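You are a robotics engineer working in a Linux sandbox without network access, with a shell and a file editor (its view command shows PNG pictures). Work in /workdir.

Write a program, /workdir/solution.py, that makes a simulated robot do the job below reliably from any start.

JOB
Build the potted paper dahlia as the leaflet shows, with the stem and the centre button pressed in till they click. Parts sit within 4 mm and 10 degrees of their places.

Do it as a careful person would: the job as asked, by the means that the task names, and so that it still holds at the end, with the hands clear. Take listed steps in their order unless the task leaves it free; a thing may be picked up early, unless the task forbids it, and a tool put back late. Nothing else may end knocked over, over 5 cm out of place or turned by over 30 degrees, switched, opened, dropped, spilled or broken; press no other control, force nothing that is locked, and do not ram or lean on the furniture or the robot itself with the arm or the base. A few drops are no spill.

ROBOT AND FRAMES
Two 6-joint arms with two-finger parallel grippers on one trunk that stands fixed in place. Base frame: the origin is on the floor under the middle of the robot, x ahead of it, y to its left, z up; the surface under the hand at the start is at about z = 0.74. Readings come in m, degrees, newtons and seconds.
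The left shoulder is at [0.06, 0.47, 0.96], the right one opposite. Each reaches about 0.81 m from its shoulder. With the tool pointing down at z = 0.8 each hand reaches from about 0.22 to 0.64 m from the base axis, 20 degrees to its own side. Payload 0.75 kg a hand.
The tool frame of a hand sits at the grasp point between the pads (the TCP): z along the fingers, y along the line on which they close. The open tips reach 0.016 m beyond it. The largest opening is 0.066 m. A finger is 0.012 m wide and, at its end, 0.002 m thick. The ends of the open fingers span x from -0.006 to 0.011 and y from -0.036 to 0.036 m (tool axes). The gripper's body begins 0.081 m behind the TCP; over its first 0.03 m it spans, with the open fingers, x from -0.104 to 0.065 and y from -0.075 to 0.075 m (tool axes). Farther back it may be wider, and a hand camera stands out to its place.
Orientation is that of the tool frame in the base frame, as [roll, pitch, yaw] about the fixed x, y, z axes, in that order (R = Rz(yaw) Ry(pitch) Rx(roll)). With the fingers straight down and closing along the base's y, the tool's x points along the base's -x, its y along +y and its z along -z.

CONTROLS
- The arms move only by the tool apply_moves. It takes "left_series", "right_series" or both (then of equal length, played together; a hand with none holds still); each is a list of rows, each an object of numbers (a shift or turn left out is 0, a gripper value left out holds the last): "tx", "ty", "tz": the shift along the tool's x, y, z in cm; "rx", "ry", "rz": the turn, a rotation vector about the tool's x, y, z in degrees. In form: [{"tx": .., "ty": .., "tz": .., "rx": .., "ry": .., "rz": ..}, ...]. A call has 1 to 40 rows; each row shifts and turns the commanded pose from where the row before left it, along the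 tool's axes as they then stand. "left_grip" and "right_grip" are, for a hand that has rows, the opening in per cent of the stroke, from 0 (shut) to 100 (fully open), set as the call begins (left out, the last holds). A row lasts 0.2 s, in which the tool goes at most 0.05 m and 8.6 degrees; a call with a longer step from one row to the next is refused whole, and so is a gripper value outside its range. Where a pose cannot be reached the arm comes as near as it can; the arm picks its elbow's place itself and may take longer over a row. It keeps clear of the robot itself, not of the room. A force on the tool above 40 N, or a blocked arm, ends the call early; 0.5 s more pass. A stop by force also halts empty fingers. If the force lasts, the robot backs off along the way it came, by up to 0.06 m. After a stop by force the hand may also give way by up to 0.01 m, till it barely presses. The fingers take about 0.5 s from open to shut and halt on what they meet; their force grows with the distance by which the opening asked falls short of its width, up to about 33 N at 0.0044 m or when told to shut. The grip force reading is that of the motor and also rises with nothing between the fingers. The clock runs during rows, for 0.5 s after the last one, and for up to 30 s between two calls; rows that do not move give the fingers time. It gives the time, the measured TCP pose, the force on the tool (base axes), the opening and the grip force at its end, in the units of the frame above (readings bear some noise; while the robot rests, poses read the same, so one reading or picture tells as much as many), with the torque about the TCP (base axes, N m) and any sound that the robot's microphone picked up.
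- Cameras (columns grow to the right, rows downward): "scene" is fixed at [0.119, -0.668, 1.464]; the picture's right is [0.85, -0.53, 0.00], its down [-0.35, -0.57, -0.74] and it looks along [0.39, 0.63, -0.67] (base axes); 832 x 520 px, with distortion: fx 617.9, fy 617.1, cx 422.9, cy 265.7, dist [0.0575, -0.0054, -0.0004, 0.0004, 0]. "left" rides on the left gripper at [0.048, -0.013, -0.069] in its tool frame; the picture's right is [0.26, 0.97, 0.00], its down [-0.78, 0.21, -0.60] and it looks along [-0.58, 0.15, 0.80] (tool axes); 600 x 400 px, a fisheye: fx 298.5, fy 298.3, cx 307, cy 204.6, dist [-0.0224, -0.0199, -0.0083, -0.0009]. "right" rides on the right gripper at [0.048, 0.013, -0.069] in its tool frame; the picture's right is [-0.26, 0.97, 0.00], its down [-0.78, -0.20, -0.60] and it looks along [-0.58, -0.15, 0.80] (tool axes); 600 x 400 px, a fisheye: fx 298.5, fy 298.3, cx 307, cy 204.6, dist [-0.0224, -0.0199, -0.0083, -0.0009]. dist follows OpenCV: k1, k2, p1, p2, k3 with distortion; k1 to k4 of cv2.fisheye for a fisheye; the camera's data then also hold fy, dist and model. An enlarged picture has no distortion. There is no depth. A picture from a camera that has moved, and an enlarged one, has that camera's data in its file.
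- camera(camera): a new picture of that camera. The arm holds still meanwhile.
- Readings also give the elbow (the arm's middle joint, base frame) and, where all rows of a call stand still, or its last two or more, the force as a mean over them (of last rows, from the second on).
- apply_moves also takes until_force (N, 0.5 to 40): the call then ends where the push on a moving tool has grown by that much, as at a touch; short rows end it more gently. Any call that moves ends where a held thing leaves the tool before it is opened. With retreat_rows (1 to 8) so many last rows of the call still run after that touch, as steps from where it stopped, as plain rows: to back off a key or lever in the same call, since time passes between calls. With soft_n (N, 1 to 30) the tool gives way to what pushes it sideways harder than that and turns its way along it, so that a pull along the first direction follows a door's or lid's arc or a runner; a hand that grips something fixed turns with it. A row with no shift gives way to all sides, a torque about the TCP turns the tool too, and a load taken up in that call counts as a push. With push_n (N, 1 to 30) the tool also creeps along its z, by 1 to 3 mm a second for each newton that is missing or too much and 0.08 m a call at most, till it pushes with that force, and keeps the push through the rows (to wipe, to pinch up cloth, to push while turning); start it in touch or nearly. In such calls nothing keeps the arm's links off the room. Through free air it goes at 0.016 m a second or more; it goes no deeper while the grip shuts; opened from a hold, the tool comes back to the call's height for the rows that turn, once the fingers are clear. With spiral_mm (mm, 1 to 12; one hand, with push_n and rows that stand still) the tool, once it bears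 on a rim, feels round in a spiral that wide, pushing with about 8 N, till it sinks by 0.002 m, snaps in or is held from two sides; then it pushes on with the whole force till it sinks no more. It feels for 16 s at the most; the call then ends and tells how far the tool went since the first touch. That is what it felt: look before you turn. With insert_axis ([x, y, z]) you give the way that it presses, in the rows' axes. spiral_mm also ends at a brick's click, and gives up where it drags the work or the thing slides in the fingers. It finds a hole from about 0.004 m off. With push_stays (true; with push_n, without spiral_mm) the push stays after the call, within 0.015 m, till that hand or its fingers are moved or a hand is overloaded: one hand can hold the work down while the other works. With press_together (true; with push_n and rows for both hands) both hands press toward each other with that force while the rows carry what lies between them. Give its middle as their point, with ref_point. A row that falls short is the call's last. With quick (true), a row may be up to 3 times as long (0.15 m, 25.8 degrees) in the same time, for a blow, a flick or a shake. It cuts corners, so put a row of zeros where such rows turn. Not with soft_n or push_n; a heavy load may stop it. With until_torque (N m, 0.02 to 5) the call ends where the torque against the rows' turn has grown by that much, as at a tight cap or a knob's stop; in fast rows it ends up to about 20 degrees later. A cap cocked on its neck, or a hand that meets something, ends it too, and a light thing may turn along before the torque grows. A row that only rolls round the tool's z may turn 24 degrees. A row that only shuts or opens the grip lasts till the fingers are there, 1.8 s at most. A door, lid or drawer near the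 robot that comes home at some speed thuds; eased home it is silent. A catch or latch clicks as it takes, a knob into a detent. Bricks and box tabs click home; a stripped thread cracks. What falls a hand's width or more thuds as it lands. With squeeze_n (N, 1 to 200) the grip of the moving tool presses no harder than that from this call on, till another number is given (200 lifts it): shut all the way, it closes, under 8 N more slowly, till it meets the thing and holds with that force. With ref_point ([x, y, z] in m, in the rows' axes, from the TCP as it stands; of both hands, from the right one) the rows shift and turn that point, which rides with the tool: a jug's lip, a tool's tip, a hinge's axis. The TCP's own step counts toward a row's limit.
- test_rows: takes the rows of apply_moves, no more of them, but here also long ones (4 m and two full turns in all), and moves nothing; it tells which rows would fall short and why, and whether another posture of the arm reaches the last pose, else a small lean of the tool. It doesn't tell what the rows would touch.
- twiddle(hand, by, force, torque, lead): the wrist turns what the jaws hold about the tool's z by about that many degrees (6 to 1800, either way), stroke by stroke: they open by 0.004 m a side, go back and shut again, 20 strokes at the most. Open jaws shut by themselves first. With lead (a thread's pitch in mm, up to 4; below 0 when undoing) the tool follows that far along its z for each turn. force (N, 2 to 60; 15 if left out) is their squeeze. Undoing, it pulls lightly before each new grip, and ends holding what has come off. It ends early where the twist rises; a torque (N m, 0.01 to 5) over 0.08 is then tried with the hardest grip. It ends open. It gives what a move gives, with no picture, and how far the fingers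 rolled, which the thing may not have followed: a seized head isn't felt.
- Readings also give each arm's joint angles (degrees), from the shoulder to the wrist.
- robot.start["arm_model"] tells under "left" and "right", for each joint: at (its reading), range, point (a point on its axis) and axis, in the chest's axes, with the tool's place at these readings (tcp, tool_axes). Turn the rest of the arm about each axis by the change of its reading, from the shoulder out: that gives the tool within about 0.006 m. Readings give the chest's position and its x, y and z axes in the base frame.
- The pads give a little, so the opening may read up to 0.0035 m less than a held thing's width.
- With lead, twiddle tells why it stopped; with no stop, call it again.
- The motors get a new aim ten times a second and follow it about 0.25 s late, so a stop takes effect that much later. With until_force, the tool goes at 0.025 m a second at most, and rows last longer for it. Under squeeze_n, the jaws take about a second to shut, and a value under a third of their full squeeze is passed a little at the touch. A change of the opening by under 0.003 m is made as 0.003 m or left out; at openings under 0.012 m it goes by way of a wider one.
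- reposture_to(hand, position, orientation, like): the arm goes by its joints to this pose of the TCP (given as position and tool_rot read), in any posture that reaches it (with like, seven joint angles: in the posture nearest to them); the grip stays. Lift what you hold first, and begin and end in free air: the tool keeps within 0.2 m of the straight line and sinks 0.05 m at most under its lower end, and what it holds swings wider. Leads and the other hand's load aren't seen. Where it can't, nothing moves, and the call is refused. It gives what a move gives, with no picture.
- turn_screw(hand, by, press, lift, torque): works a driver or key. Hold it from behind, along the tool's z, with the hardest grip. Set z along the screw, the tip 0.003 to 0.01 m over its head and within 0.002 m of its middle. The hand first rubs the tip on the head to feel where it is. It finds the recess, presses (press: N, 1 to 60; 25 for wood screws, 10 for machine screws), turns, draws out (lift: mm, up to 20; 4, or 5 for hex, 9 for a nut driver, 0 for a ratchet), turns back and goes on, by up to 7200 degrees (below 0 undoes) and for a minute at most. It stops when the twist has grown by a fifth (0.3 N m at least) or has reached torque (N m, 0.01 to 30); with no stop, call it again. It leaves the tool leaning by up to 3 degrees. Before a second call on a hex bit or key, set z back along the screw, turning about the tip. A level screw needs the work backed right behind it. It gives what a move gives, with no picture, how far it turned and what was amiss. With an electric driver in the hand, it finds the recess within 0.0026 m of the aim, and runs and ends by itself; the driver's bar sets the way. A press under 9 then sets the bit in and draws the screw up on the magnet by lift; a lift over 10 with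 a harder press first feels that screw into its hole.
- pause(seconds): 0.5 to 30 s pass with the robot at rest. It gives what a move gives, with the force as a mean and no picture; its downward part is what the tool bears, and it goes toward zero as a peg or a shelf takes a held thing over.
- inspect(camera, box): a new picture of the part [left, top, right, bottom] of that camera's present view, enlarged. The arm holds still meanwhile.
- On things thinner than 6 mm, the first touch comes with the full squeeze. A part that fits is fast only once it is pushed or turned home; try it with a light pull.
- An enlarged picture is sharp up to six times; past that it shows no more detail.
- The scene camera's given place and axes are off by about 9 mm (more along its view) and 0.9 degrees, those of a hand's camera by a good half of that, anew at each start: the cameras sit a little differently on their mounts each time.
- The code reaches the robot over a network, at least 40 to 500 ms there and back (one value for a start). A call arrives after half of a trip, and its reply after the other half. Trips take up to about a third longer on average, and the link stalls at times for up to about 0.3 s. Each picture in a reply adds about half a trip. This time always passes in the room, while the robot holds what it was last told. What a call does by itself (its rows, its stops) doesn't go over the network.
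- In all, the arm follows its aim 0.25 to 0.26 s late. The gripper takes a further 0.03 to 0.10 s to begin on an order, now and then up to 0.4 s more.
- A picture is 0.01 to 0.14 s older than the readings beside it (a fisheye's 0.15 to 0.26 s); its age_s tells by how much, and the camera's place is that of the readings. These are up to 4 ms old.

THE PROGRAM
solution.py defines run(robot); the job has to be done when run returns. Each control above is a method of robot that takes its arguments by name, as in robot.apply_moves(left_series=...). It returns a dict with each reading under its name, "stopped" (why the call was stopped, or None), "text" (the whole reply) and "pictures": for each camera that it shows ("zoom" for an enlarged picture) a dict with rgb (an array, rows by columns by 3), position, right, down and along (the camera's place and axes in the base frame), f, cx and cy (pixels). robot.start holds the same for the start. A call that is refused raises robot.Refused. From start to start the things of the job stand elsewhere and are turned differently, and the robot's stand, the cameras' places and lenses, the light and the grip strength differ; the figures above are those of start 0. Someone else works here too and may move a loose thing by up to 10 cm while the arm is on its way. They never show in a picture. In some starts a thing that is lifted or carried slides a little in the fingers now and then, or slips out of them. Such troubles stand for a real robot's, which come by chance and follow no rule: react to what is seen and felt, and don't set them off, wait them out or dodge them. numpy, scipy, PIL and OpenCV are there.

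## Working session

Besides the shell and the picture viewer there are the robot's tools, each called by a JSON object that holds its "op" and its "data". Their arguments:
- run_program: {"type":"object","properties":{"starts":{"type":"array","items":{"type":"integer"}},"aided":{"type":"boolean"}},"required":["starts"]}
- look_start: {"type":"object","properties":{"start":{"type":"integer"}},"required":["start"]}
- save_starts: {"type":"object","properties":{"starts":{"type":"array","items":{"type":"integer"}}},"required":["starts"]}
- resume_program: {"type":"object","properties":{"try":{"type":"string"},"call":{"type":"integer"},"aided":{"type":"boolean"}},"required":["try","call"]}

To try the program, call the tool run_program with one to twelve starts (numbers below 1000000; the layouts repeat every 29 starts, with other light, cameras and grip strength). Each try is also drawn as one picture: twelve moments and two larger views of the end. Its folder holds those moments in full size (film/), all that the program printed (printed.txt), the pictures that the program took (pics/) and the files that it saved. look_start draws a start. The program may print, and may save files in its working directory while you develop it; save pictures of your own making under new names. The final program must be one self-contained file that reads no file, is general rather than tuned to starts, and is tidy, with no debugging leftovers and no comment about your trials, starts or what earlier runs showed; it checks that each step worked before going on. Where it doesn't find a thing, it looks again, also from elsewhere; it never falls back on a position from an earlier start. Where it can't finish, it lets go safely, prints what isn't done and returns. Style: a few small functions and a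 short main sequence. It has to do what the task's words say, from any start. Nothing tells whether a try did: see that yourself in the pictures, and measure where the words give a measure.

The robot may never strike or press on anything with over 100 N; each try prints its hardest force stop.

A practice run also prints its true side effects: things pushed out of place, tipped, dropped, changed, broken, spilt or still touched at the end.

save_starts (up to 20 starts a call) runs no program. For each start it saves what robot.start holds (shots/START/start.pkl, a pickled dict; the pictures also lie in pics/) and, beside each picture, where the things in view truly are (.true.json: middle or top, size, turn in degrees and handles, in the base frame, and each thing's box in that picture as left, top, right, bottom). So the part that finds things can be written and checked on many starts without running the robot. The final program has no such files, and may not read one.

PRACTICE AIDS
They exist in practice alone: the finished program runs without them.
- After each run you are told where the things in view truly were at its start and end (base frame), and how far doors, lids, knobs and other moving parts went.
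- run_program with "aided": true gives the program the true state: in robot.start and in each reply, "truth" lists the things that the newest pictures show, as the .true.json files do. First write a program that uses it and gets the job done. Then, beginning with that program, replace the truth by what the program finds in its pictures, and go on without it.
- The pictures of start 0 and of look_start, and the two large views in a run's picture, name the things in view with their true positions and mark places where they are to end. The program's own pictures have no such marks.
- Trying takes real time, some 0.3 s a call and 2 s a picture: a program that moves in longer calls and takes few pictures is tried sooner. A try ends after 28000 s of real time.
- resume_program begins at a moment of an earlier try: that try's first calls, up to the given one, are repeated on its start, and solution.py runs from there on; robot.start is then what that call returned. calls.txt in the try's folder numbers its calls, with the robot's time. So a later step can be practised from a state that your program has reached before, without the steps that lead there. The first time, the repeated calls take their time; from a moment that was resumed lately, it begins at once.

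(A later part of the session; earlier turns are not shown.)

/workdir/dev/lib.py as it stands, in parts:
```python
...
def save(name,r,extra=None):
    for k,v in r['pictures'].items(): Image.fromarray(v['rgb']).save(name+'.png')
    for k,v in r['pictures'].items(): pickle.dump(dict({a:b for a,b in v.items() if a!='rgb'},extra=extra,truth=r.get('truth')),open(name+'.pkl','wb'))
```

{"op": "run_program", "data": {"starts": [172,173,174,175,176,177,178,179,180,181,182,183]}}

```text
start 172: the program ran to its end; ended at 2272 s after 1487 calls; force stops 0; side effects: none; picture: runs/053_start172/film.png
truly, at the start (base frame, m): weighted clay pot middle [0.413, -0.009, 0.765], turned -80.0 degrees; felt soil disc middle [0.299, -0.106, 0.745], turned 3.0 degrees; stem sleeve middle [0.509, 0.112, 0.75], turned 117.0 degrees; large leaf pair middle [0.614, 0.255, 0.746], turned 84.0 degrees; stem sleeve middle [0.336, 0.046, 0.75], turned -57.0 degrees; small leaf pair middle [0.519, -0.243, 0.746], turned -125.0 degrees; stem sleeve middle [0.446, -0.093, 0.75], turned -168.0 degrees; star calyx middle [0.288, 0.139, 0.746], turned 72.0 degrees; crimson petal ring middle [0.317, 0.294, 0.745], turned -88.0 degrees; dark pink petal ring middle [0.667, -0.241, 0.746], turned -91.0 degrees; rose pink petal ring middle [0.302, -0.215, 0.748], turned -51.0 degrees; coral petal ring middle [0.462, 0.285, 0.749], turned -70.0 degrees; peach petal ring middle [0.568, -0.056, 0.749], turned -54.0 degrees; cream petal ring middle [0.442, 0.123, 0.749], turned -106.0 degrees; stamen ring middle [0.488, -0.102, 0.745], turned -81.0 degrees; flower stem middle [0.587, 0.057, 0.858], turned -8.0 degrees
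truly, at the end (base frame, m): weighted clay pot middle [0.413, -0.009, 0.765], turned -80.0 degrees; felt soil disc middle [0.413, -0.009, 0.795], turned 30.0 degrees; stem sleeve middle [0.413, -0.009, 0.811], turned 89.0 degrees; large leaf pair middle [0.413, -0.009, 0.827], turned 30.0 degrees; stem sleeve middle [0.413, -0.009, 0.843], turned -42.0 degrees; small leaf pair middle [0.414, -0.009, 0.858], turned -60.0 degrees; stem sleeve middle [0.413, -0.009, 0.874], turned -167.0 degrees; crimson petal ring middle [0.413, -0.009, 0.901], turned -60.0 degrees; dark pink petal ring middle [0.413, -0.009, 0.912], turned -75.0 degrees; rose pink petal ring middle [0.413, -0.009, 0.924], turned -79.0 degrees; coral petal ring middle [0.413, -0.009, 0.935], turned -131.0 degrees; peach petal ring middle [0.413, -0.009, 0.945], turned -16.0 degrees; cream petal ring middle [0.413, -0.009, 0.955], turned -128.0 degrees; stamen ring middle [0.413, -0.009, 0.961], turned -76.0 degrees; flower stem middle [0.413, -0.009, 0.866], turned -5.0 degrees; centre button middle [0.413, -0.009, 0.978], turned 23.0 degrees
The dahlia is built.

start 173: the program ran to its end; ended at 1813 s after 1535 calls; force stops 0; side effects: none; picture: runs/053_start173/film.png
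truly, at the start (base frame, m): weighted clay pot middle [0.431, 0.004, 0.765], turned -97.0 degrees; felt soil disc middle [0.355, 0.125, 0.745], turned 180.0 degrees; stem sleeve middle [0.269, -0.051, 0.75], turned -140.0 degrees; large leaf pair middle [0.604, 0.252, 0.746], turned -43.0 degrees; stem sleeve middle [0.293, -0.13, 0.75], turned -78.0 degrees; small leaf pair middle [0.449, -0.201, 0.746], turned -105.0 degrees; stem sleeve middle [0.396, -0.141, 0.75], turned -101.0 degrees; star calyx middle [0.275, 0.077, 0.746], turned -91.0 degrees; crimson petal ring middle [0.3, 0.271, 0.745], turned -96.0 degrees; dark pink petal ring middle [0.552, -0.257, 0.746], turned -87.0 degrees; rose pink petal ring middle [0.3, -0.236, 0.748], turned -156.0 degrees; coral petal ring middle [0.463, 0.269, 0.749], turned 82.0 degrees; peach petal ring middle [0.586, 0.023, 0.749], turned 91.0 degrees; cream petal ring middle [0.454, 0.161, 0.749], turned -123.0 degrees; stamen ring middle [0.513, -0.132, 0.745], turned -99.0 degrees; flower stem middle [0.542, 0.11, 0.858], turned -1.0 degrees
truly, at the end (base frame, m): weighted clay pot middle [0.431, 0.004, 0.765], turned -97.0 degrees; felt soil disc middle [0.43, 0.003, 0.795], turned 166.0 degrees; stem sleeve middle [0.431, 0.003, 0.811], turned -112.0 degrees; large leaf pair middle [0.43, 0.003, 0.827], turned -75.0 degrees; stem sleeve middle [0.431, 0.004, 0.843], turned -62.0 degrees; small leaf pair middle [0.431, 0.004, 0.858], turned -165.0 degrees; stem sleeve middle [0.431, 0.004, 0.874], turned -113.0 degrees; crimson petal ring middle [0.431, 0.004, 0.901], turned -77.0 degrees; dark pink petal ring middle [0.431, 0.004, 0.912], turned -59.0 degrees; rose pink petal ring middle [0.431, 0.004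, 0.924], turned 177.0 degrees; coral petal ring middle [0.431, 0.004, 0.935], turned 88.0 degrees; peach petal ring middle [0.431, 0.004, 0.945], turned 60.0 degrees; cream petal ring middle [0.431, 0.004, 0.955], turned -97.0 degrees; stamen ring middle [0.43, 0.004, 0.961], turned -90.0 degrees; flower stem middle [0.431, 0.004, 0.866], turned -8.0 degrees; centre button middle [0.431, 0.004, 0.978], turned 166.0 degrees
The dahlia is built.

start 174: the program ran to its end; ended at 2254 s after 1639 calls; force stops 0; side effects: none; picture: runs/053_start174/film.png
truly, at the start (base frame, m): weighted clay pot middle [0.351, -0.052, 0.765], turned -2.0 degrees; felt soil disc middle [0.247, -0.132, 0.745], turned 86.0 degrees; stem sleeve middle [0.457, 0.013, 0.75], turned -96.0 degrees; large leaf pair middle [0.528, 0.186, 0.746], turned 98.0 degrees; stem sleeve middle [0.548, -0.19, 0.75], turned 26.0 degrees; small leaf pair middle [0.447, -0.303, 0.746], turned -60.0 degrees; stem sleeve middle [0.431, 0.137, 0.75], turned 134.0 degrees; star calyx middle [0.284, 0.098, 0.746], turned -65.0 degrees; crimson petal ring middle [0.257, 0.244, 0.745], turned 74.0 degrees; dark pink petal ring middle [0.595, -0.333, 0.746], turned -95.0 degrees; rose pink petal ring middle [0.242, -0.28, 0.748], turned -51.0 degrees; coral petal ring middle [0.43, 0.212, 0.749], turned -1.0 degrees; peach petal ring middle [0.472, -0.137, 0.749], turned 12.0 degrees; cream petal ring middle [0.376, 0.116, 0.749], turned -10.0 degrees; stamen ring middle [0.255, -0.017, 0.745], turned -139.0 degrees; flower stem middle [0.529, 0.032, 0.858], turned 12.0 degrees
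truly, at the end (base frame, m): weighted clay pot middle [0.351, -0.052, 0.765], turned -2.0 degrees; felt soil disc middle [0.351, -0.052, 0.795], turned 48.0 degrees; stem sleeve middle [0.352, -0.052, 0.843], turned -100.0 degrees; large leaf pair middle [0.351, -0.052, 0.827], turned 87.0 degrees; small leaf pair middle [0.351, -0.052, 0.858], turned -3.0 degrees; stem sleeve middle [0.351, -0.052, 0.874], turned 132.0 degrees; crimson petal ring middle [0.351, -0.052, 0.901], turned 88.0 degrees; dark pink petal ring middle [0.351, -0.052, 0.912], turned -47.0 degrees; rose pink petal ring middle [0.351, -0.052, 0.924], turned -92.0 degrees; coral petal ring middle [0.351, -0.052, 0.935], turned -2.0 degrees; peach petal ring middle [0.351, -0.052, 0.945], turned -3.0 degrees; cream petal ring middle [0.351, -0.052, 0.955], turned 18.0 degrees; stamen ring middle [0.351, -0.052, 0.961], turned -119.0 degrees; flower stem middle [0.351, -0.052, 0.866], turned -9.0 degrees; centre button middle [0.351, -0.052, 0.978], turned 79.0 degrees; blue mould lid middle [0.545, -0.44, 0.747], turned -88.0 degrees
The dahlia is built.

start 175: the program ran to its end; ended at 1791 s after 1094 calls; force stops 0; side effects: none; picture: runs/053_start175/film.png
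truly, at the start (base frame, m): weighted clay pot middle [0.457, 0.021, 0.765], turned -91.0 degrees; felt soil disc middle [0.342, 0.018, 0.745], turned 107.0 degrees; stem sleeve middle [0.339, -0.105, 0.75], turned -48.0 degrees; large leaf pair middle [0.582, 0.194, 0.746], turned 86.0 degrees; stem sleeve middle [0.497, 0.161, 0.75], turned -167.0 degrees; small leaf pair middle [0.466, -0.249, 0.746], turned -102.0 degrees; stem sleeve middle [0.267, -0.013, 0.75], turned -40.0 degrees; star calyx middle [0.258, 0.078, 0.746], turned 108.0 degrees; crimson petal ring middle [0.353, 0.26, 0.745], turned -83.0 degrees; dark pink petal ring middle [0.621, -0.246, 0.746], turned 10.0 degrees; rose pink petal ring middle [0.294, -0.222, 0.748], turned -95.0 degrees; coral petal ring middle [0.486, 0.266, 0.749], turned -2.0 degrees; peach petal ring middle [0.494, -0.127, 0.749], turned -163.0 degrees; cream petal ring middle [0.443, 0.144, 0.749], turned 81.0 degrees; stamen ring middle [0.269, -0.058, 0.745], turned -131.0 degrees; flower stem middle [0.567, 0.004, 0.858], turned -11.0 degrees
truly, at the end (base frame, m): weighted clay pot middle [0.457, 0.021, 0.765], turned -91.0 degrees; felt soil disc middle [0.342, 0.018, 0.745], turned 107.0 degrees; stem sleeve middle [0.339, -0.105, 0.75], turned -48.0 degrees; large leaf pair middle [0.582, 0.194, 0.746], turned 86.0 degrees; stem sleeve middle [0.497, 0.161, 0.75], turned -167.0 degrees; small leaf pair middle [0.466, -0.249, 0.746], turned -102.0 degrees; stem sleeve middle [0.267, -0.013, 0.75], turned -40.0 degrees; star calyx middle [0.258, 0.078, 0.746], turned 108.0 degrees; crimson petal ring middle [0.353, 0.26, 0.745], turned -83.0 degrees; dark pink petal ring middle [0.621, -0.246, 0.746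], turned 10.0 degrees; rose pink petal ring middle [0.294, -0.222, 0.748], turned -95.0 degrees; coral petal ring middle [0.486, 0.266, 0.749], turned -2.0 degrees; peach petal ring middle [0.494, -0.127, 0.749], turned -163.0 degrees; cream petal ring middle [0.443, 0.144, 0.749], turned 81.0 degrees; stamen ring middle [0.269, -0.058, 0.745], turned -131.0 degrees; flower stem middle [0.515, 0.095, 0.764], turned 53.0 degrees
Starting over, because the stem does not enter the hole.
Starting over, because the stem or the pot is not to be seen.
Starting over, because the stem or the pot is not to be seen.
Starting over, because the stem or the pot is not to be seen.
Starting over, because the stem or the pot is not to be seen.
Starting over, because the stem or the pot is not to be seen.
Starting over, because the stem or the pot is not to be seen.
Starting over, because the stem or the pot is not to be seen.
Starting over, because the stem or the pot is not to be seen.
Starting over, because the stem or the pot is not to be seen.
Starting over, because the stem or the pot is not to be seen.
Starting over, because the stem or the pot is not to be seen.
Not done: the stem, felt disc, sleeve, large leaves, sleeve, small leaves, sleeve, calyx, crimson ring, dark pink ring, rose pink ring, coral ring, peach ring, cream ring, stamen ring, button, the last click.

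start 176: the program ran to its end; ended at 2345 s after 1808 calls; force stops 0; side effects: none; picture: runs/053_start176/film.png
truly, at the start (base frame, m): weighted clay pot middle [0.509, 0.08, 0.765], turned 152.0 degrees; felt soil disc middle [0.324, -0.068, 0.745], turned -105.0 degrees; stem sleeve middle [0.318, 0.073, 0.75], turned -15.0 degrees; large leaf pair middle [0.475, 0.186, 0.746], turned 5.0 degrees; stem sleeve middle [0.299, 0.162, 0.75], turned 168.0 degrees; small leaf pair middle [0.469, -0.155, 0.746], turned -122.0 degrees; stem sleeve middle [0.354, 0.026, 0.75], turned -41.0 degrees; star calyx middle [0.607, 0.278, 0.746], turned -97.0 degrees; crimson petal ring middle [0.344, 0.32, 0.745], turned -101.0 degrees; dark pink petal ring middle [0.61, -0.178, 0.746], turned 134.0 degrees; rose pink petal ring middle [0.341, -0.178, 0.748], turned -28.0 degrees; coral petal ring middle [0.498, 0.292, 0.749], turned 83.0 degrees; peach petal ring middle [0.581, -0.048, 0.749], turned 8.0 degrees; cream petal ring middle [0.617, 0.052, 0.749], turned -164.0 degrees; stamen ring middle [0.48, -0.058, 0.745], turned 177.0 degrees; flower stem middle [0.633, 0.142, 0.858], turned -22.0 degrees
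truly, at the end (base frame, m): weighted clay pot middle [0.51, 0.08, 0.765], turned 152.0 degrees; felt soil disc middle [0.51, 0.08, 0.795], turned -73.0 degrees; stem sleeve middle [0.509, 0.079, 0.811], turned 36.0 degrees; large leaf pair middle [0.51, 0.079, 0.827], turned -61.0 degrees; stem sleeve middle [0.51, 0.08, 0.874], turned -141.0 degrees; small leaf pair middle [0.509, 0.08, 0.858], turned 29.0 degrees; stem sleeve middle [0.51, 0.08, 0.843], turned -4.0 degrees; star calyx middle [0.508, 0.078, 0.89], turned -131.0 degrees; crimson petal ring middle [0.51, 0.08, 0.901], turned -59.0 degrees; dark pink petal ring middle [0.509, 0.08, 0.912], turned -136.0 degrees; rose pink petal ring middle [0.51, 0.08, 0.924], turned 11.0 degrees; coral petal ring middle [0.51, 0.08, 0.935], turned 29.0 degrees; peach petal ring middle [0.509, 0.08, 0.945], turned 72.0 degrees; cream petal ring middle [0.51, 0.079, 0.955], turned -174.0 degrees; stamen ring middle [0.51, 0.08, 0.961], turned 173.0 degrees; flower stem middle [0.51, 0.08, 0.866], turned -48.0 degrees
Starting over, because the large leaves is not in its place.
The dahlia is built.

start 177: the program ran to its end; ended at 2116 s after 1628 calls; force stops 0; side effects: none; picture: runs/053_start177/film.png
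truly, at the start (base frame, m): weighted clay pot middle [0.434, 0.071, 0.765], turned 98.0 degrees; felt soil disc middle [0.223, 0.124, 0.745], turned 165.0 degrees; stem sleeve middle [0.297, -0.006, 0.75], turned -53.0 degrees; large leaf pair middle [0.538, 0.319, 0.746], turned -99.0 degrees; stem sleeve middle [0.339, 0.169, 0.75], turned -58.0 degrees; small leaf pair middle [0.371, -0.138, 0.746], turned -109.0 degrees; stem sleeve middle [0.427, 0.297, 0.75], turned -26.0 degrees; star calyx middle [0.236, 0.228, 0.746], turned 165.0 degrees; crimson petal ring middle [0.262, 0.389, 0.745], turned -90.0 degrees; dark pink petal ring middle [0.495, -0.117, 0.746], turned -71.0 degrees; rose pink petal ring middle [0.239, -0.088, 0.748], turned -75.0 degrees; coral petal ring middle [0.421, 0.391, 0.749], turned 41.0 degrees; peach petal ring middle [0.422, 0.175, 0.749], turned -93.0 degrees; cream petal ring middle [0.307, 0.1, 0.749], turned -174.0 degrees; stamen ring middle [0.532, 0.048, 0.745], turned 73.0 degrees; flower stem middle [0.54, 0.15, 0.858], turned -15.0 degrees
truly, at the end (base frame, m): weighted clay pot middle [0.434, 0.072, 0.765], turned 99.0 degrees; felt soil disc middle [0.433, 0.072, 0.795], turned -127.0 degrees; stem sleeve middle [0.434, 0.072, 0.811], turned -23.0 degrees; large leaf pair middle [0.434, 0.072, 0.827], turned -150.0 degrees; stem sleeve middle [0.434, 0.072, 0.874], turned -35.0 degrees; small leaf pair middle [0.434, 0.072, 0.858], turned -59.0 degrees; stem sleeve middle [0.434, 0.072, 0.843], turned -4.0 degrees; star calyx middle [0.432, 0.071, 0.89], turned -151.0 degrees; crimson petal ring middle [0.434, 0.071, 0.901], turned -59.0 degrees; dark pink petal ring middle [0.434, 0.072, 0.912], turned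 -14.0 degrees; rose pink petal ring middle [0.433, 0.072, 0.924], turned -43.0 degrees; coral petal ring middle [0.434, 0.072, 0.935], turned -23.0 degrees; peach petal ring middle [0.434, 0.072, 0.945], turned -58.0 degrees; cream petal ring middle [0.434, 0.072, 0.955], turned -175.0 degrees; stamen ring middle [0.434, 0.072, 0.961], turned 53.0 degrees; flower stem middle [0.434, 0.072, 0.866], turned -27.0 degrees
Starting over, because the stamen ring is not in its place.
The dahlia is built.

start 178: the program ran to its end; ended at 2224 s after 1538 calls; force stops 0; side effects: none; picture: runs/053_start178/film.png
truly, at the start (base frame, m): weighted clay pot middle [0.446, -0.053, 0.765], turned 145.0 degrees; felt soil disc middle [0.271, -0.159, 0.745], turned -90.0 degrees; stem sleeve middle [0.328, -0.109, 0.75], turned -50.0 degrees; large leaf pair middle [0.572, 0.188, 0.746], turned -88.0 degrees; stem sleeve middle [0.415, 0.121, 0.75], turned 163.0 degrees; small leaf pair middle [0.394, -0.231, 0.746], turned -88.0 degrees; stem sleeve middle [0.292, 0.011, 0.75], turned 58.0 degrees; star calyx middle [0.292, 0.081, 0.746], turned -65.0 degrees; crimson petal ring middle [0.289, 0.195, 0.745], turned -89.0 degrees; dark pink petal ring middle [0.523, -0.282, 0.746], turned -160.0 degrees; rose pink petal ring middle [0.303, -0.315, 0.748], turned -9.0 degrees; coral petal ring middle [0.472, 0.239, 0.749], turned 24.0 degrees; peach petal ring middle [0.565, -0.124, 0.749], turned -96.0 degrees; cream petal ring middle [0.474, 0.11, 0.749], turned -89.0 degrees; stamen ring middle [0.598, -0.026, 0.745], turned 154.0 degrees; flower stem middle [0.581, 0.05, 0.858], turned 3.0 degrees
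truly, at the end (base frame, m): weighted clay pot middle [0.446, -0.053, 0.765], turned 145.0 degrees; felt soil disc middle [0.446, -0.052, 0.795], turned -120.0 degrees; stem sleeve middle [0.446, -0.053, 0.811], turned -75.0 degrees; large leaf pair middle [0.446, -0.052, 0.827], turned -135.0 degrees; stem sleeve middle [0.446, -0.052, 0.874], turned 131.0 degrees; small leaf pair middle [0.446, -0.053, 0.858], turned -46.0 degrees; stem sleeve middle [0.446, -0.053, 0.843], turned 42.0 degrees; crimson petal ring middle [0.446, -0.053, 0.901], turned -46.0 degrees; dark pink petal ring middle [0.446, -0.052, 0.912], turned -151.0 degrees; rose pink petal ring middle [0.446, -0.053, 0.924], turned -29.0 degrees; coral petal ring middle [0.446, -0.053, 0.935], turned -46.0 degrees; peach petal ring middle [0.446, -0.053, 0.945], turned -91.0 degrees; cream petal ring middle [0.446, -0.053, 0.955], turned -68.0 degrees; stamen ring middle [0.446, -0.053, 0.961], turned -172.0 degrees; flower stem middle [0.446, -0.053, 0.866], turned -6.0 degrees; centre button middle [0.446, -0.053, 0.978], turned -12.0 degrees
The dahlia is built.

start 179: the program ran to its end; ended at 1901 s after 1627 calls; force stops 0; side effects: none; picture: runs/053_start179/film.png
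truly, at the start (base frame, m): weighted clay pot middle [0.341, 0.105, 0.765], turned -173.0 degrees; felt soil disc middle [0.323, -0.006, 0.745], turned -92.0 degrees; stem sleeve middle [0.469, -0.093, 0.75], turned 84.0 degrees; large leaf pair middle [0.584, 0.219, 0.746], turned -101.0 degrees; stem sleeve middle [0.437, 0.134, 0.75], turned 104.0 degrees; small leaf pair middle [0.419, -0.222, 0.746], turned -91.0 degrees; stem sleeve middle [0.456, -0.056, 0.75], turned -106.0 degrees; star calyx middle [0.251, 0.149, 0.746], turned -178.0 degrees; crimson petal ring middle [0.319, 0.284, 0.745], turned -8.0 degrees; dark pink petal ring middle [0.551, -0.22, 0.746], turned -44.0 degrees; rose pink petal ring middle [0.29, -0.117, 0.748], turned -59.0 degrees; coral petal ring middle [0.488, 0.288, 0.749], turned -179.0 degrees; peach petal ring middle [0.585, -0.055, 0.749], turned 100.0 degrees; cream petal ring middle [0.485, 0.003, 0.749], turned -1.0 degrees; stamen ring middle [0.426, 0.09, 0.745], turned -169.0 degrees; flower stem middle [0.569, 0.046, 0.858], turned 9.0 degrees
truly, at the end (base frame, m): weighted clay pot middle [0.342, 0.106, 0.765], turned -175.0 degrees; felt soil disc middle [0.342, 0.105, 0.795], turned -140.0 degrees; stem sleeve middle [0.342, 0.105, 0.843], turned 76.0 degrees; large leaf pair middle [0.342, 0.105, 0.827], turned -119.0 degrees; stem sleeve middle [0.342, 0.106, 0.811], turned 130.0 degrees; small leaf pair middle [0.342, 0.105, 0.858], turned -30.0 degrees; stem sleeve middle [0.342, 0.105, 0.874], turned -120.0 degrees; crimson petal ring middle [0.342, 0.105, 0.901], turned 0.0 degrees; dark pink petal ring middle [0.342, 0.105, 0.912], turned -74.0 degrees; rose pink petal ring middle [0.342, 0.105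, 0.924], turned -82.0 degrees; coral petal ring middle [0.342, 0.105, 0.935], turned -173.0 degrees; peach petal ring middle [0.342, 0.105, 0.945], turned 106.0 degrees; cream petal ring middle [0.342, 0.105, 0.955], turned -9.0 degrees; stamen ring middle [0.342, 0.105, 0.961], turned -116.0 degrees; flower stem middle [0.342, 0.106, 0.866], turned -7.0 degrees; centre button middle [0.342, 0.106, 0.978], turned 142.0 degrees
Starting over, because the button is not in its place.
The dahlia is built.

start 180: the program ran to its end; ended at 1780 s after 1517 calls; force stops 0; side effects: none; picture: runs/053_start180/film.png
truly, at the start (base frame, m): weighted clay pot middle [0.445, -0.025, 0.765], turned -90.0 degrees; felt soil disc middle [0.271, 0.013, 0.745], turned -118.0 degrees; stem sleeve middle [0.363, -0.083, 0.75], turned 3.0 degrees; large leaf pair middle [0.595, 0.241, 0.746], turned 82.0 degrees; stem sleeve middle [0.481, 0.064, 0.75], turned 131.0 degrees; small leaf pair middle [0.416, -0.275, 0.746], turned -90.0 degrees; stem sleeve middle [0.55, -0.091, 0.75], turned 114.0 degrees; star calyx middle [0.327, 0.1, 0.746], turned -94.0 degrees; crimson petal ring middle [0.322, 0.208, 0.745], turned -86.0 degrees; dark pink petal ring middle [0.531, -0.266, 0.746], turned 17.0 degrees; rose pink petal ring middle [0.3, -0.26, 0.748], turned -158.0 degrees; coral petal ring middle [0.465, 0.134, 0.749], turned 1.0 degrees; peach petal ring middle [0.454, -0.135, 0.749], turned -123.0 degrees; cream petal ring middle [0.289, -0.098, 0.749], turned 142.0 degrees; stamen ring middle [0.354, 0.026, 0.745], turned -39.0 degrees; flower stem middle [0.556, 0.0, 0.858], turned -31.0 degrees
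truly, at the end (base frame, m): weighted clay pot middle [0.445, -0.025, 0.765], turned -90.0 degrees; felt soil disc middle [0.445, -0.025, 0.795], turned -151.0 degrees; stem sleeve middle [0.445, -0.025, 0.874], turned 11.0 degrees; large leaf pair middle [0.445, -0.025, 0.827], turned 44.0 degrees; stem sleeve middle [0.445, -0.025, 0.843], turned 140.0 degrees; small leaf pair middle [0.445, -0.026, 0.858], turned -46.0 degrees; stem sleeve middle [0.445, -0.026, 0.811], turned 124.0 degrees; star calyx middle [0.443, -0.025, 0.89], turned -170.0 degrees; crimson petal ring middle [0.445, -0.025, 0.901], turned -45.0 degrees; dark pink petal ring middle [0.445, -0.025, 0.912], turned 61.0 degrees; rose pink petal ring middle [0.445, -0.025, 0.924], turned -172.0 degrees; coral petal ring middle [0.445, -0.025, 0.935], turned 27.0 degrees; peach petal ring middle [0.445, -0.025, 0.945], turned -136.0 degrees; cream petal ring middle [0.445, -0.025, 0.955], turned 111.0 degrees; stamen ring middle [0.445, -0.025, 0.961], turned -47.0 degrees; flower stem middle [0.445, -0.025, 0.866], turned -39.0 degrees
The dahlia is built.

start 181: the program ran to its end; ended at 1860 s after 1619 calls; force stops 0; side effects: none; picture: runs/053_start181/film.png
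truly, at the start (base frame, m): weighted clay pot middle [0.393, 0.154, 0.765], turned 0.0 degrees; felt soil disc middle [0.372, 0.054, 0.745], turned 22.0 degrees; stem sleeve middle [0.322, 0.123, 0.75], turned -172.0 degrees; large leaf pair middle [0.627, 0.358, 0.746], turned 97.0 degrees; stem sleeve middle [0.506, 0.246, 0.75], turned 100.0 degrees; small leaf pair middle [0.463, -0.04, 0.746], turned -89.0 degrees; stem sleeve middle [0.287, -0.146, 0.75], turned 12.0 degrees; star calyx middle [0.321, 0.31, 0.746], turned -112.0 degrees; crimson petal ring middle [0.344, 0.443, 0.745], turned -88.0 degrees; dark pink petal ring middle [0.578, -0.101, 0.746], turned 36.0 degrees; rose pink petal ring middle [0.366, -0.049, 0.748], turned -95.0 degrees; coral petal ring middle [0.476, 0.41, 0.749], turned -21.0 degrees; peach petal ring middle [0.63, 0.119, 0.749], turned 175.0 degrees; cream petal ring middle [0.409, 0.267, 0.749], turned -162.0 degrees; stamen ring middle [0.473, 0.191, 0.745], turned 135.0 degrees; flower stem middle [0.63, 0.22, 0.858], turned -12.0 degrees
truly, at the end (base frame, m): weighted clay pot middle [0.393, 0.154, 0.765], turned 0.0 degrees; felt soil disc middle [0.393, 0.154, 0.795], turned 7.0 degrees; stem sleeve middle [0.393, 0.154, 0.874], turned -50.0 degrees; large leaf pair middle [0.393, 0.154, 0.827], turned 54.0 degrees; stem sleeve middle [0.393, 0.154, 0.843], turned 99.0 degrees; small leaf pair middle [0.393, 0.154, 0.858], turned -36.0 degrees; stem sleeve middle [0.393, 0.154, 0.811], turned 13.0 degrees; crimson petal ring middle [0.393, 0.154, 0.901], turned -96.0 degrees; dark pink petal ring middle [0.393, 0.154, 0.912], turned 69.0 degrees; rose pink petal ring middle [0.393, 0.154, 0.924], turned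 -90.0 degrees; coral petal ring middle [0.393, 0.154, 0.935], turned -36.0 degrees; peach petal ring middle [0.393, 0.154, 0.945], turned 144.0 degrees; cream petal ring middle [0.393, 0.154, 0.955], turned -149.0 degrees; stamen ring middle [0.393, 0.154, 0.961], turned -172.0 degrees; flower stem middle [0.393, 0.154, 0.866], turned -28.0 degrees; centre button middle [0.393, 0.154, 0.978], turned 34.0 degrees
The dahlia is built.

start 182: the program ran to its end; ended at 2193 s after 1709 calls; force stops 0; side effects: none; picture: runs/053_start182/film.png
truly, at the start (base frame, m): weighted clay pot middle [0.38, 0.092, 0.765], turned 6.0 degrees; felt soil disc middle [0.371, -0.028, 0.745], turned -114.0 degrees; stem sleeve middle [0.473, 0.078, 0.75], turned -79.0 degrees; large leaf pair middle [0.622, 0.278, 0.746], turned -102.0 degrees; stem sleeve middle [0.302, 0.038, 0.75], turned 82.0 degrees; small leaf pair middle [0.5, -0.161, 0.746], turned -97.0 degrees; stem sleeve middle [0.298, -0.027, 0.75], turned -159.0 degrees; star calyx middle [0.523, 0.272, 0.746], turned 102.0 degrees; crimson petal ring middle [0.362, 0.319, 0.745], turned -103.0 degrees; dark pink petal ring middle [0.61, -0.141, 0.746], turned 10.0 degrees; rose pink petal ring middle [0.346, -0.16, 0.748], turned -47.0 degrees; coral petal ring middle [0.502, 0.379, 0.749], turned -177.0 degrees; peach petal ring middle [0.487, -0.006, 0.749], turned -87.0 degrees; cream petal ring middle [0.501, 0.139, 0.749], turned -156.0 degrees; stamen ring middle [0.568, 0.039, 0.745], turned 165.0 degrees; flower stem middle [0.673, 0.145, 0.858], turned -12.0 degrees
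truly, at the end (base frame, m): weighted clay pot middle [0.38, 0.092, 0.765], turned 6.0 degrees; felt soil disc middle [0.38, 0.092, 0.795], turned -131.0 degrees; stem sleeve middle [0.38, 0.092, 0.811], turned -41.0 degrees; large leaf pair middle [0.38, 0.092, 0.827], turned -131.0 degrees; stem sleeve middle [0.38, 0.092, 0.843], turned 49.0 degrees; small leaf pair middle [0.38, 0.092, 0.858], turned -44.0 degrees; stem sleeve middle [0.38, 0.092, 0.874], turned 160.0 degrees; crimson petal ring middle [0.38, 0.092, 0.901], turned -163.0 degrees; dark pink petal ring middle [0.38, 0.092, 0.912], turned 63.0 degrees; rose pink petal ring middle [0.38, 0.093, 0.924], turned -24.0 degrees; coral petal ring middle [0.38, 0.092, 0.935], turned 174.0 degrees; peach petal ring middle [0.38, 0.092, 0.945], turned -88.0 degrees; cream petal ring middle [0.38, 0.092, 0.955], turned -155.0 degrees; stamen ring middle [0.38, 0.092, 0.961], turned 157.0 degrees; flower stem middle [0.38, 0.092, 0.866], turned -32.0 degrees; centre button middle [0.38, 0.092, 0.978], turned 178.0 degrees
Starting over, because the peach ring is not in its place.
The dahlia is built.

start 183: the program ran to its end; ended at 2005 s after 1602 calls; force stops 0; side effects: none; picture: runs/053_start183/film.png
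truly, at the start (base frame, m): weighted clay pot middle [0.445, -0.025, 0.765], turned -90.0 degrees; felt soil disc middle [0.403, 0.094, 0.745], turned -108.0 degrees; stem sleeve middle [0.538, -0.048, 0.75], turned 10.0 degrees; large leaf pair middle [0.539, 0.172, 0.746], turned 0.0 degrees; stem sleeve middle [0.56, -0.013, 0.75], turned 124.0 degrees; small leaf pair middle [0.477, -0.346, 0.746], turned 71.0 degrees; stem sleeve middle [0.533, -0.09, 0.75], turned -81.0 degrees; star calyx middle [0.3, -0.014, 0.746], turned 104.0 degrees; crimson petal ring middle [0.352, 0.212, 0.745], turned -92.0 degrees; dark pink petal ring middle [0.631, -0.315, 0.746], turned -5.0 degrees; rose pink petal ring middle [0.284, -0.262, 0.748], turned 22.0 degrees; coral petal ring middle [0.5, 0.267, 0.749], turned -6.0 degrees; peach petal ring middle [0.507, -0.188, 0.749], turned -16.0 degrees; cream petal ring middle [0.492, 0.081, 0.749], turned -90.0 degrees; stamen ring middle [0.392, -0.264, 0.745], turned 164.0 degrees; flower stem middle [0.576, 0.065, 0.858], turned -1.0 degrees
truly, at the end (base frame, m): weighted clay pot middle [0.445, -0.025, 0.765], turned -89.0 degrees; felt soil disc middle [0.445, -0.026, 0.795], turned -117.0 degrees; stem sleeve middle [0.445, -0.025, 0.874], turned 11.0 degrees; large leaf pair middle [0.445, -0.026, 0.827], turned -14.0 degrees; stem sleeve middle [0.445, -0.026, 0.843], turned 144.0 degrees; small leaf pair middle [0.445, -0.026, 0.858], turned 77.0 degrees; stem sleeve middle [0.445, -0.026, 0.811], turned -76.0 degrees; crimson petal ring middle [0.445, -0.025, 0.901], turned -72.0 degrees; dark pink petal ring middle [0.445, -0.025, 0.912], turned 30.0 degrees; rose pink petal ring middle [0.445, -0.025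, 0.924], turned -15.0 degrees; coral petal ring middle [0.445, -0.025, 0.935], turned 5.0 degrees; peach petal ring middle [0.445, -0.025, 0.945], turned -16.0 degrees; cream petal ring middle [0.445, -0.025, 0.955], turned -80.0 degrees; stamen ring middle [0.445, -0.025, 0.961], turned -149.0 degrees; flower stem middle [0.445, -0.025, 0.866], turned -7.0 degrees; centre button middle [0.445, -0.025, 0.978], turned -179.0 degrees
The dahlia is built.
```

```bash
cd /workdir; cat dev/end.py | head -20; 
for l in "172:30 -60 - -60 -75 -79 -131 -16 -128" "173:-75 -165 - -77 -59 177 88 60 -97" "174:87 -3 - 88 -47 -92 -2 -3 18" "176:-61 29 -131 -59 -136 11 29 72 -174" "177:-150 -59 -151 -59 -14 -43 -23 -58 -175" "178:-135 -46 - -46 -151 -29 -46 -91 -68" "179:-119 -30 - 0 -74 -82 -173 106 -9" "180:44 -46 -170 -45 61 -172 27 -136 111" "181:54 -36 - -96 69 -90 -36 144 -149" "182:-131 -44 - -163 63 -24 174 -88 -155" "183:-14 77 - -72 30 -15 5 -16 -80"; do echo -n "${l%%:*} "; python dev/end.py "${l#*:}"; done; ls runs/053_start175 runs/053_start175/film; ls runs/053_start175/pics | wc -l
```

```text
# final turns from the last truth dumps: usage dev/end.py "large small calyx crimson dark rose coral peach cream"
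import sys
v=[float(x) if x!='-' else None for x in sys.argv[1].split()]
print([None if x is None else round((x-v[0]-t+p/2)%p-p/2) for x,t,p in zip(v[1:],(90,0,0,15,0,18,0,22.5),(180,36,30,30,36,36,45,45))])
172 [0, None, 0, 0, -1, 1, -1, 0]
173 [0, None, -2, 1, 0, 1, 0, 0]
174 [0, None, 1, 1, 1, 1, 0, -2]
176 [0, 2, 2, 0, 0, 0, -2, 0]
177 [1, -1, 1, 1, -1, 1, 2, -2]
178 [-1, None, -1, -1, -2, -1, -1, 0]
179 [-1, None, -1, 0, 1, 0, 0, -2]
180 [0, 2, 1, 2, 0, 1, 0, 0]
181 [0, None, 0, 0, 0, 0, 0, 0]
182 [-3, None, -2, -1, -1, -1, -2, -2]
183 [1, None, 2, -1, -1, 1, -2, 2]
runs/053_start175:
calls.txt
film
film.png
pics
printed.txt
solution.py

runs/053_start175/film:
00_0s.png
01_42s.png
02_139s.png
03_205s.png
04_287s.png
05_401s.png
06_630s.png
07_885s.png
08_1092s.png
09_1282s.png
10_1583s.png
11_1791s.png
542
```

View /workdir/runs/053_start175/film.png

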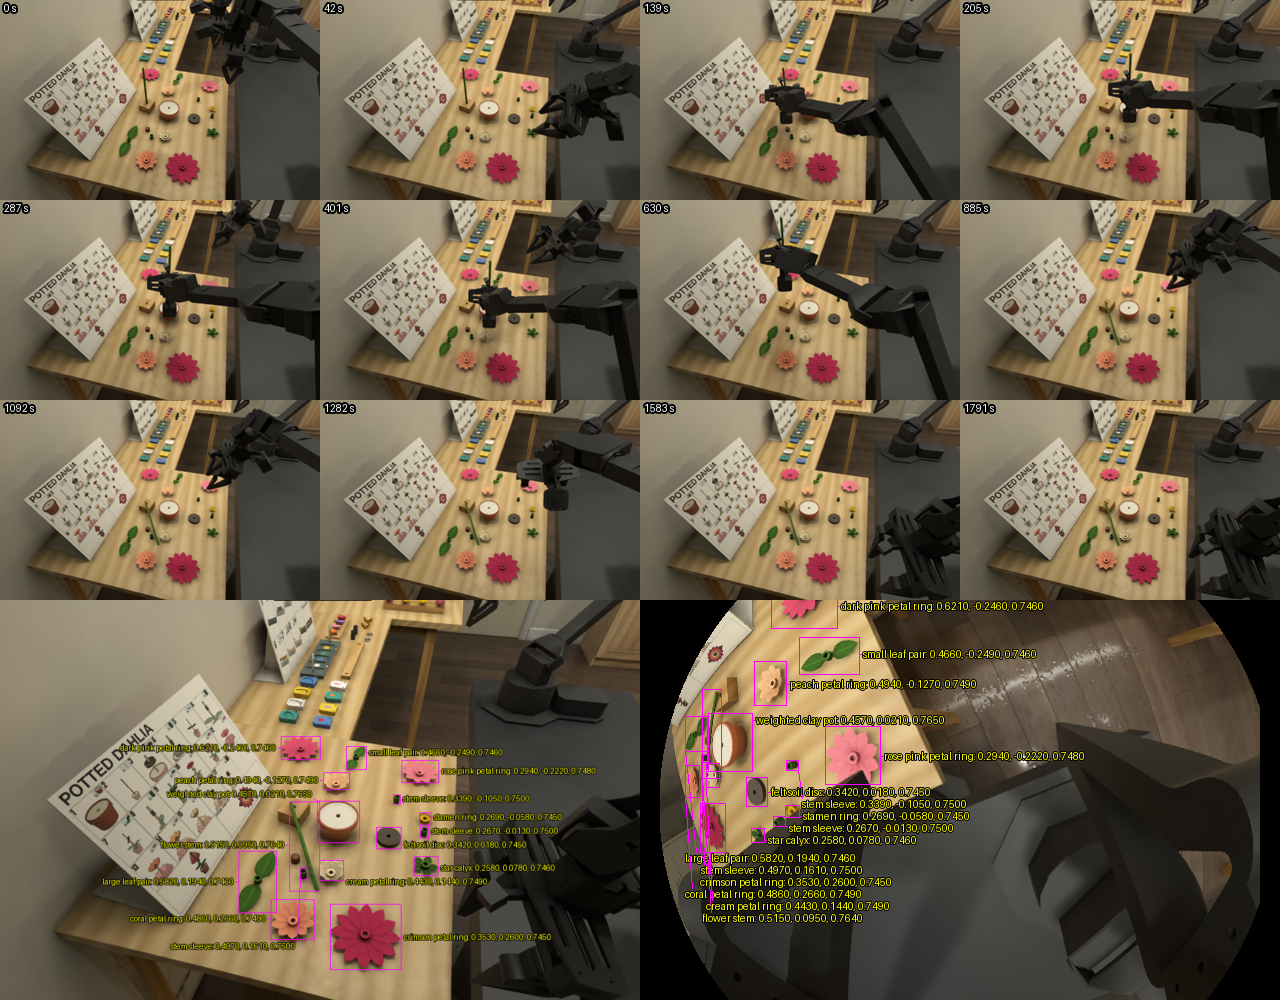

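```bash
cd /workdir && ls runs/053_start175/pics | head -150 | tr '\n' ' '; echo; sed -n 1,330p runs/053_start175/calls.txt | cut -c1-110 | awk 'NR>60' | head -150
```

```text
000_left.json 000_left.png 000_right.json 000_right.png 000_scene.json 000_scene.png 009_left.json 009_left.png 013_left.json 013_left.png 016_left.json 016_left.png 020_left.json 020_left.png 024_left.json 024_left.png 027_left.json 027_left.png 031_left.json 031_left.png 034_left.json 034_left.png 038_left.json 038_left.png 045_right.json 045_right.png 048_right.json 048_right.png 052_right.json 052_right.png 055_right.json 055_right.png 059_right.json 059_right.png 062_right.json 062_right.png 066_right.json 066_right.png 069_right.json 069_right.png 073_right.json 073_right.png 081_zoom.json 081_zoom.png 096_left.json 096_left.png 1001_right.json 1001_right.png 1004_right.json 1004_right.png 1007_right.json 1007_right.png 1010_right.json 1010_right.png 1013_right.json 1013_right.png 1016_right.json 1016_right.png 1019_right.json 1019_right.png 1022_right.json 1022_right.png 1031_left.json 1031_left.png 1034_left.json 1034_left.png 1037_left.json 1037_left.png 1040_left.json 1040_left.png 1043_left.json 1043_left.png 1046_left.json 1046_left.png 1049_left.json 1049_left.png 1052_left.json 1052_left.png 1055_left.json 1055_left.png 1061_right.json 1061_right.png 1064_right.json 1064_right.png 1067_right.json 1067_right.png 1070_right.json 1070_right.png 1073_right.json 1073_right.png 1076_right.json 1076_right.png 1079_right.json 1079_right.png 1083_right.json 1083_right.png 1086_right.json 1086_right.png 1094_left.json 1094_left.png 1097_left.json 1097_left.png 1100_left.json 1100_left.png 1103_left.json 1103_left.png 1106_left.json 1106_left.png 1109_left.json 1109_left.png 1112_left.json 1112_left.png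 1115_left.json 1115_left.png 1118_left.json 1118_left.png 1124_right.json 1124_right.png 1127_right.json 1127_right.png 1130_right.json 1130_right.png 1133_right.json 1133_right.png 1137_right.json 1137_right.png 1140_right.json 1140_right.png 1143_right.json 1143_right.png 1146_right.json 1146_right.png 1149_right.json 1149_right.png 125_zoom.json 125_zoom.png 129_zoom.json 129_zoom.png 134_right.json 134_right.png 138_right.json 138_right.png 141_right.json 141_right.png 157_zoom.json 157_zoom.png 161_zoom.json 161_zoom.png 167_right.json 167_right.png 
61 83.1 s reposture_to
62 83.3 s camera
63 85.1 s apply_moves
64 86.1 s reposture_to
65 124.8 s apply_moves
66 125.7 s apply_moves
67 126.6 s reposture_to
68 127.7 s apply_moves
69 128.0 s inspect
70 129.6 s apply_moves
71 130.7 s apply_moves
72 132.1 s apply_moves
73 133.0 s apply_moves
74 133.9 s apply_moves
75 134.8 s apply_moves
76 135.8 s apply_moves
77 136.7 s apply_moves
78 137.6 s apply_moves
79 138.5 s apply_moves
80 139.4 s apply_moves
81 140.4 s apply_moves
82 140.6 s camera
83 141.7 s apply_moves
84 142.7 s apply_moves
85 143.6 s apply_moves
86 144.5 s apply_moves
87 145.4 s apply_moves
88 146.3 s apply_moves
89 147.3 s apply_moves
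90 148.8 s apply_moves
91 149.7 s apply_moves
92 150.7 s apply_moves
93 151.7 s apply_moves
94 152.8 s apply_moves
95 154.1 s apply_moves
96 155.2 s apply_moves
97 157.4 s apply_moves
98 158.3 s reposture_to
99 159.4 s apply_moves
100 160.4 s apply_moves
101 161.3 s apply_moves
102 162.2 s apply_moves
103 163.1 s apply_moves
104 164.0 s apply_moves
105 164.9 s apply_moves
106 168.3 s apply_moves
107 169.2 s reposture_to
108 169.4 s inspect
109 178.5 s apply_moves
110 179.4 s reposture_to
111 179.6 s inspect
112 181.0 s apply_moves
113 182.3 s apply_moves
114 184.0 s apply_moves
115 185.0 s reposture_to
116 185.2 s camera
117 194.0 s apply_moves
118 194.9 s reposture_to
119 195.1 s camera
120 197.4 s apply_moves
121 198.3 s reposture_to
122 198.5 s camera
123 200.9 s apply_moves
124 201.8 s reposture_to
125 203.1 s apply_moves
126 204.0 s reposture_to
127 204.9 s apply_moves
128 205.9 s apply_moves
129 206.8 s apply_moves
130 207.7 s apply_moves
131 208.6 s apply_moves
132 209.6 s apply_moves
133 210.5 s apply_moves
134 211.4 s apply_moves
135 214.7 s apply_moves
136 215.7 s reposture_to
137 215.9 s inspect
138 224.9 s apply_moves
139 225.8 s reposture_to
140 226.0 s inspect
141 227.4 s apply_moves
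142 228.8 s apply_moves
143 230.5 s apply_moves
144 231.4 s reposture_to
145 231.7 s camera
146 240.4 s apply_moves
147 241.3 s reposture_to
148 241.5 s camera
149 243.7 s apply_moves
150 244.6 s reposture_to
151 244.8 s camera
152 247.2 s apply_moves
153 248.2 s reposture_to
154 249.5 s apply_moves
155 250.4 s reposture_to
156 251.3 s apply_moves
157 252.2 s apply_moves
158 253.1 s apply_moves
159 254.1 s apply_moves
160 255.0 s apply_moves
161 255.9 s apply_moves
162 256.8 s apply_moves
163 257.8 s apply_moves
164 261.2 s apply_moves
165 262.1 s reposture_to
166 262.3 s inspect
167 271.4 s apply_moves
168 272.3 s reposture_to
169 272.5 s inspect
170 273.9 s apply_moves
171 275.2 s apply_moves
172 276.9 s apply_moves
173 277.9 s reposture_to
174 278.1 s camera
175 286.8 s apply_moves
176 287.8 s reposture_to
177 288.0 s camera
178 290.2 s apply_moves
179 291.1 s reposture_to
180 291.3 s camera
181 293.7 s apply_moves
182 294.6 s reposture_to
183 295.9 s apply_moves
184 296.9 s reposture_to
185 297.8 s apply_moves
186 298.7 s apply_moves
187 299.6 s apply_moves
188 300.6 s apply_moves
189 301.5 s apply_moves
190 302.4 s apply_moves
191 303.3 s apply_moves
192 304.2 s apply_moves
193 307.6 s apply_moves
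194 308.5 s reposture_to
195 308.7 s inspect
196 317.8 s apply_moves
197 318.7 s reposture_to
198 318.9 s inspect
199 320.3 s apply_moves
200 321.6 s apply_moves
201 323.4 s apply_moves
202 324.3 s reposture_to
203 324.5 s camera
204 333.3 s apply_moves
205 334.2 s reposture_to
206 334.4 s camera
207 336.7 s apply_moves
208 337.6 s reposture_to
209 337.8 s camera
210 340.2 s apply_moves
```

```bash
cd /workdir && python - <<'E'
from PIL import Image
import glob
ims=[]
for s in (176,177,180):
    f=sorted(glob.glob(f'runs/053_start{s}/film/*.png'))[-1]
    im=Image.open(f); print(f,im.size); ims.append(im)
w,h=ims[0].size
o=Image.new('RGB',(w*3,h))
for i,im in enumerate(ims): o.paste(im,(i*w,0))
o.save('view/ends053.png')
E
```

```text
runs/053_start176/film/11_2345s.png (640, 400)
runs/053_start177/film/11_2116s.png (640, 400)
runs/053_start180/film/11_1780s.png (640, 400)
```

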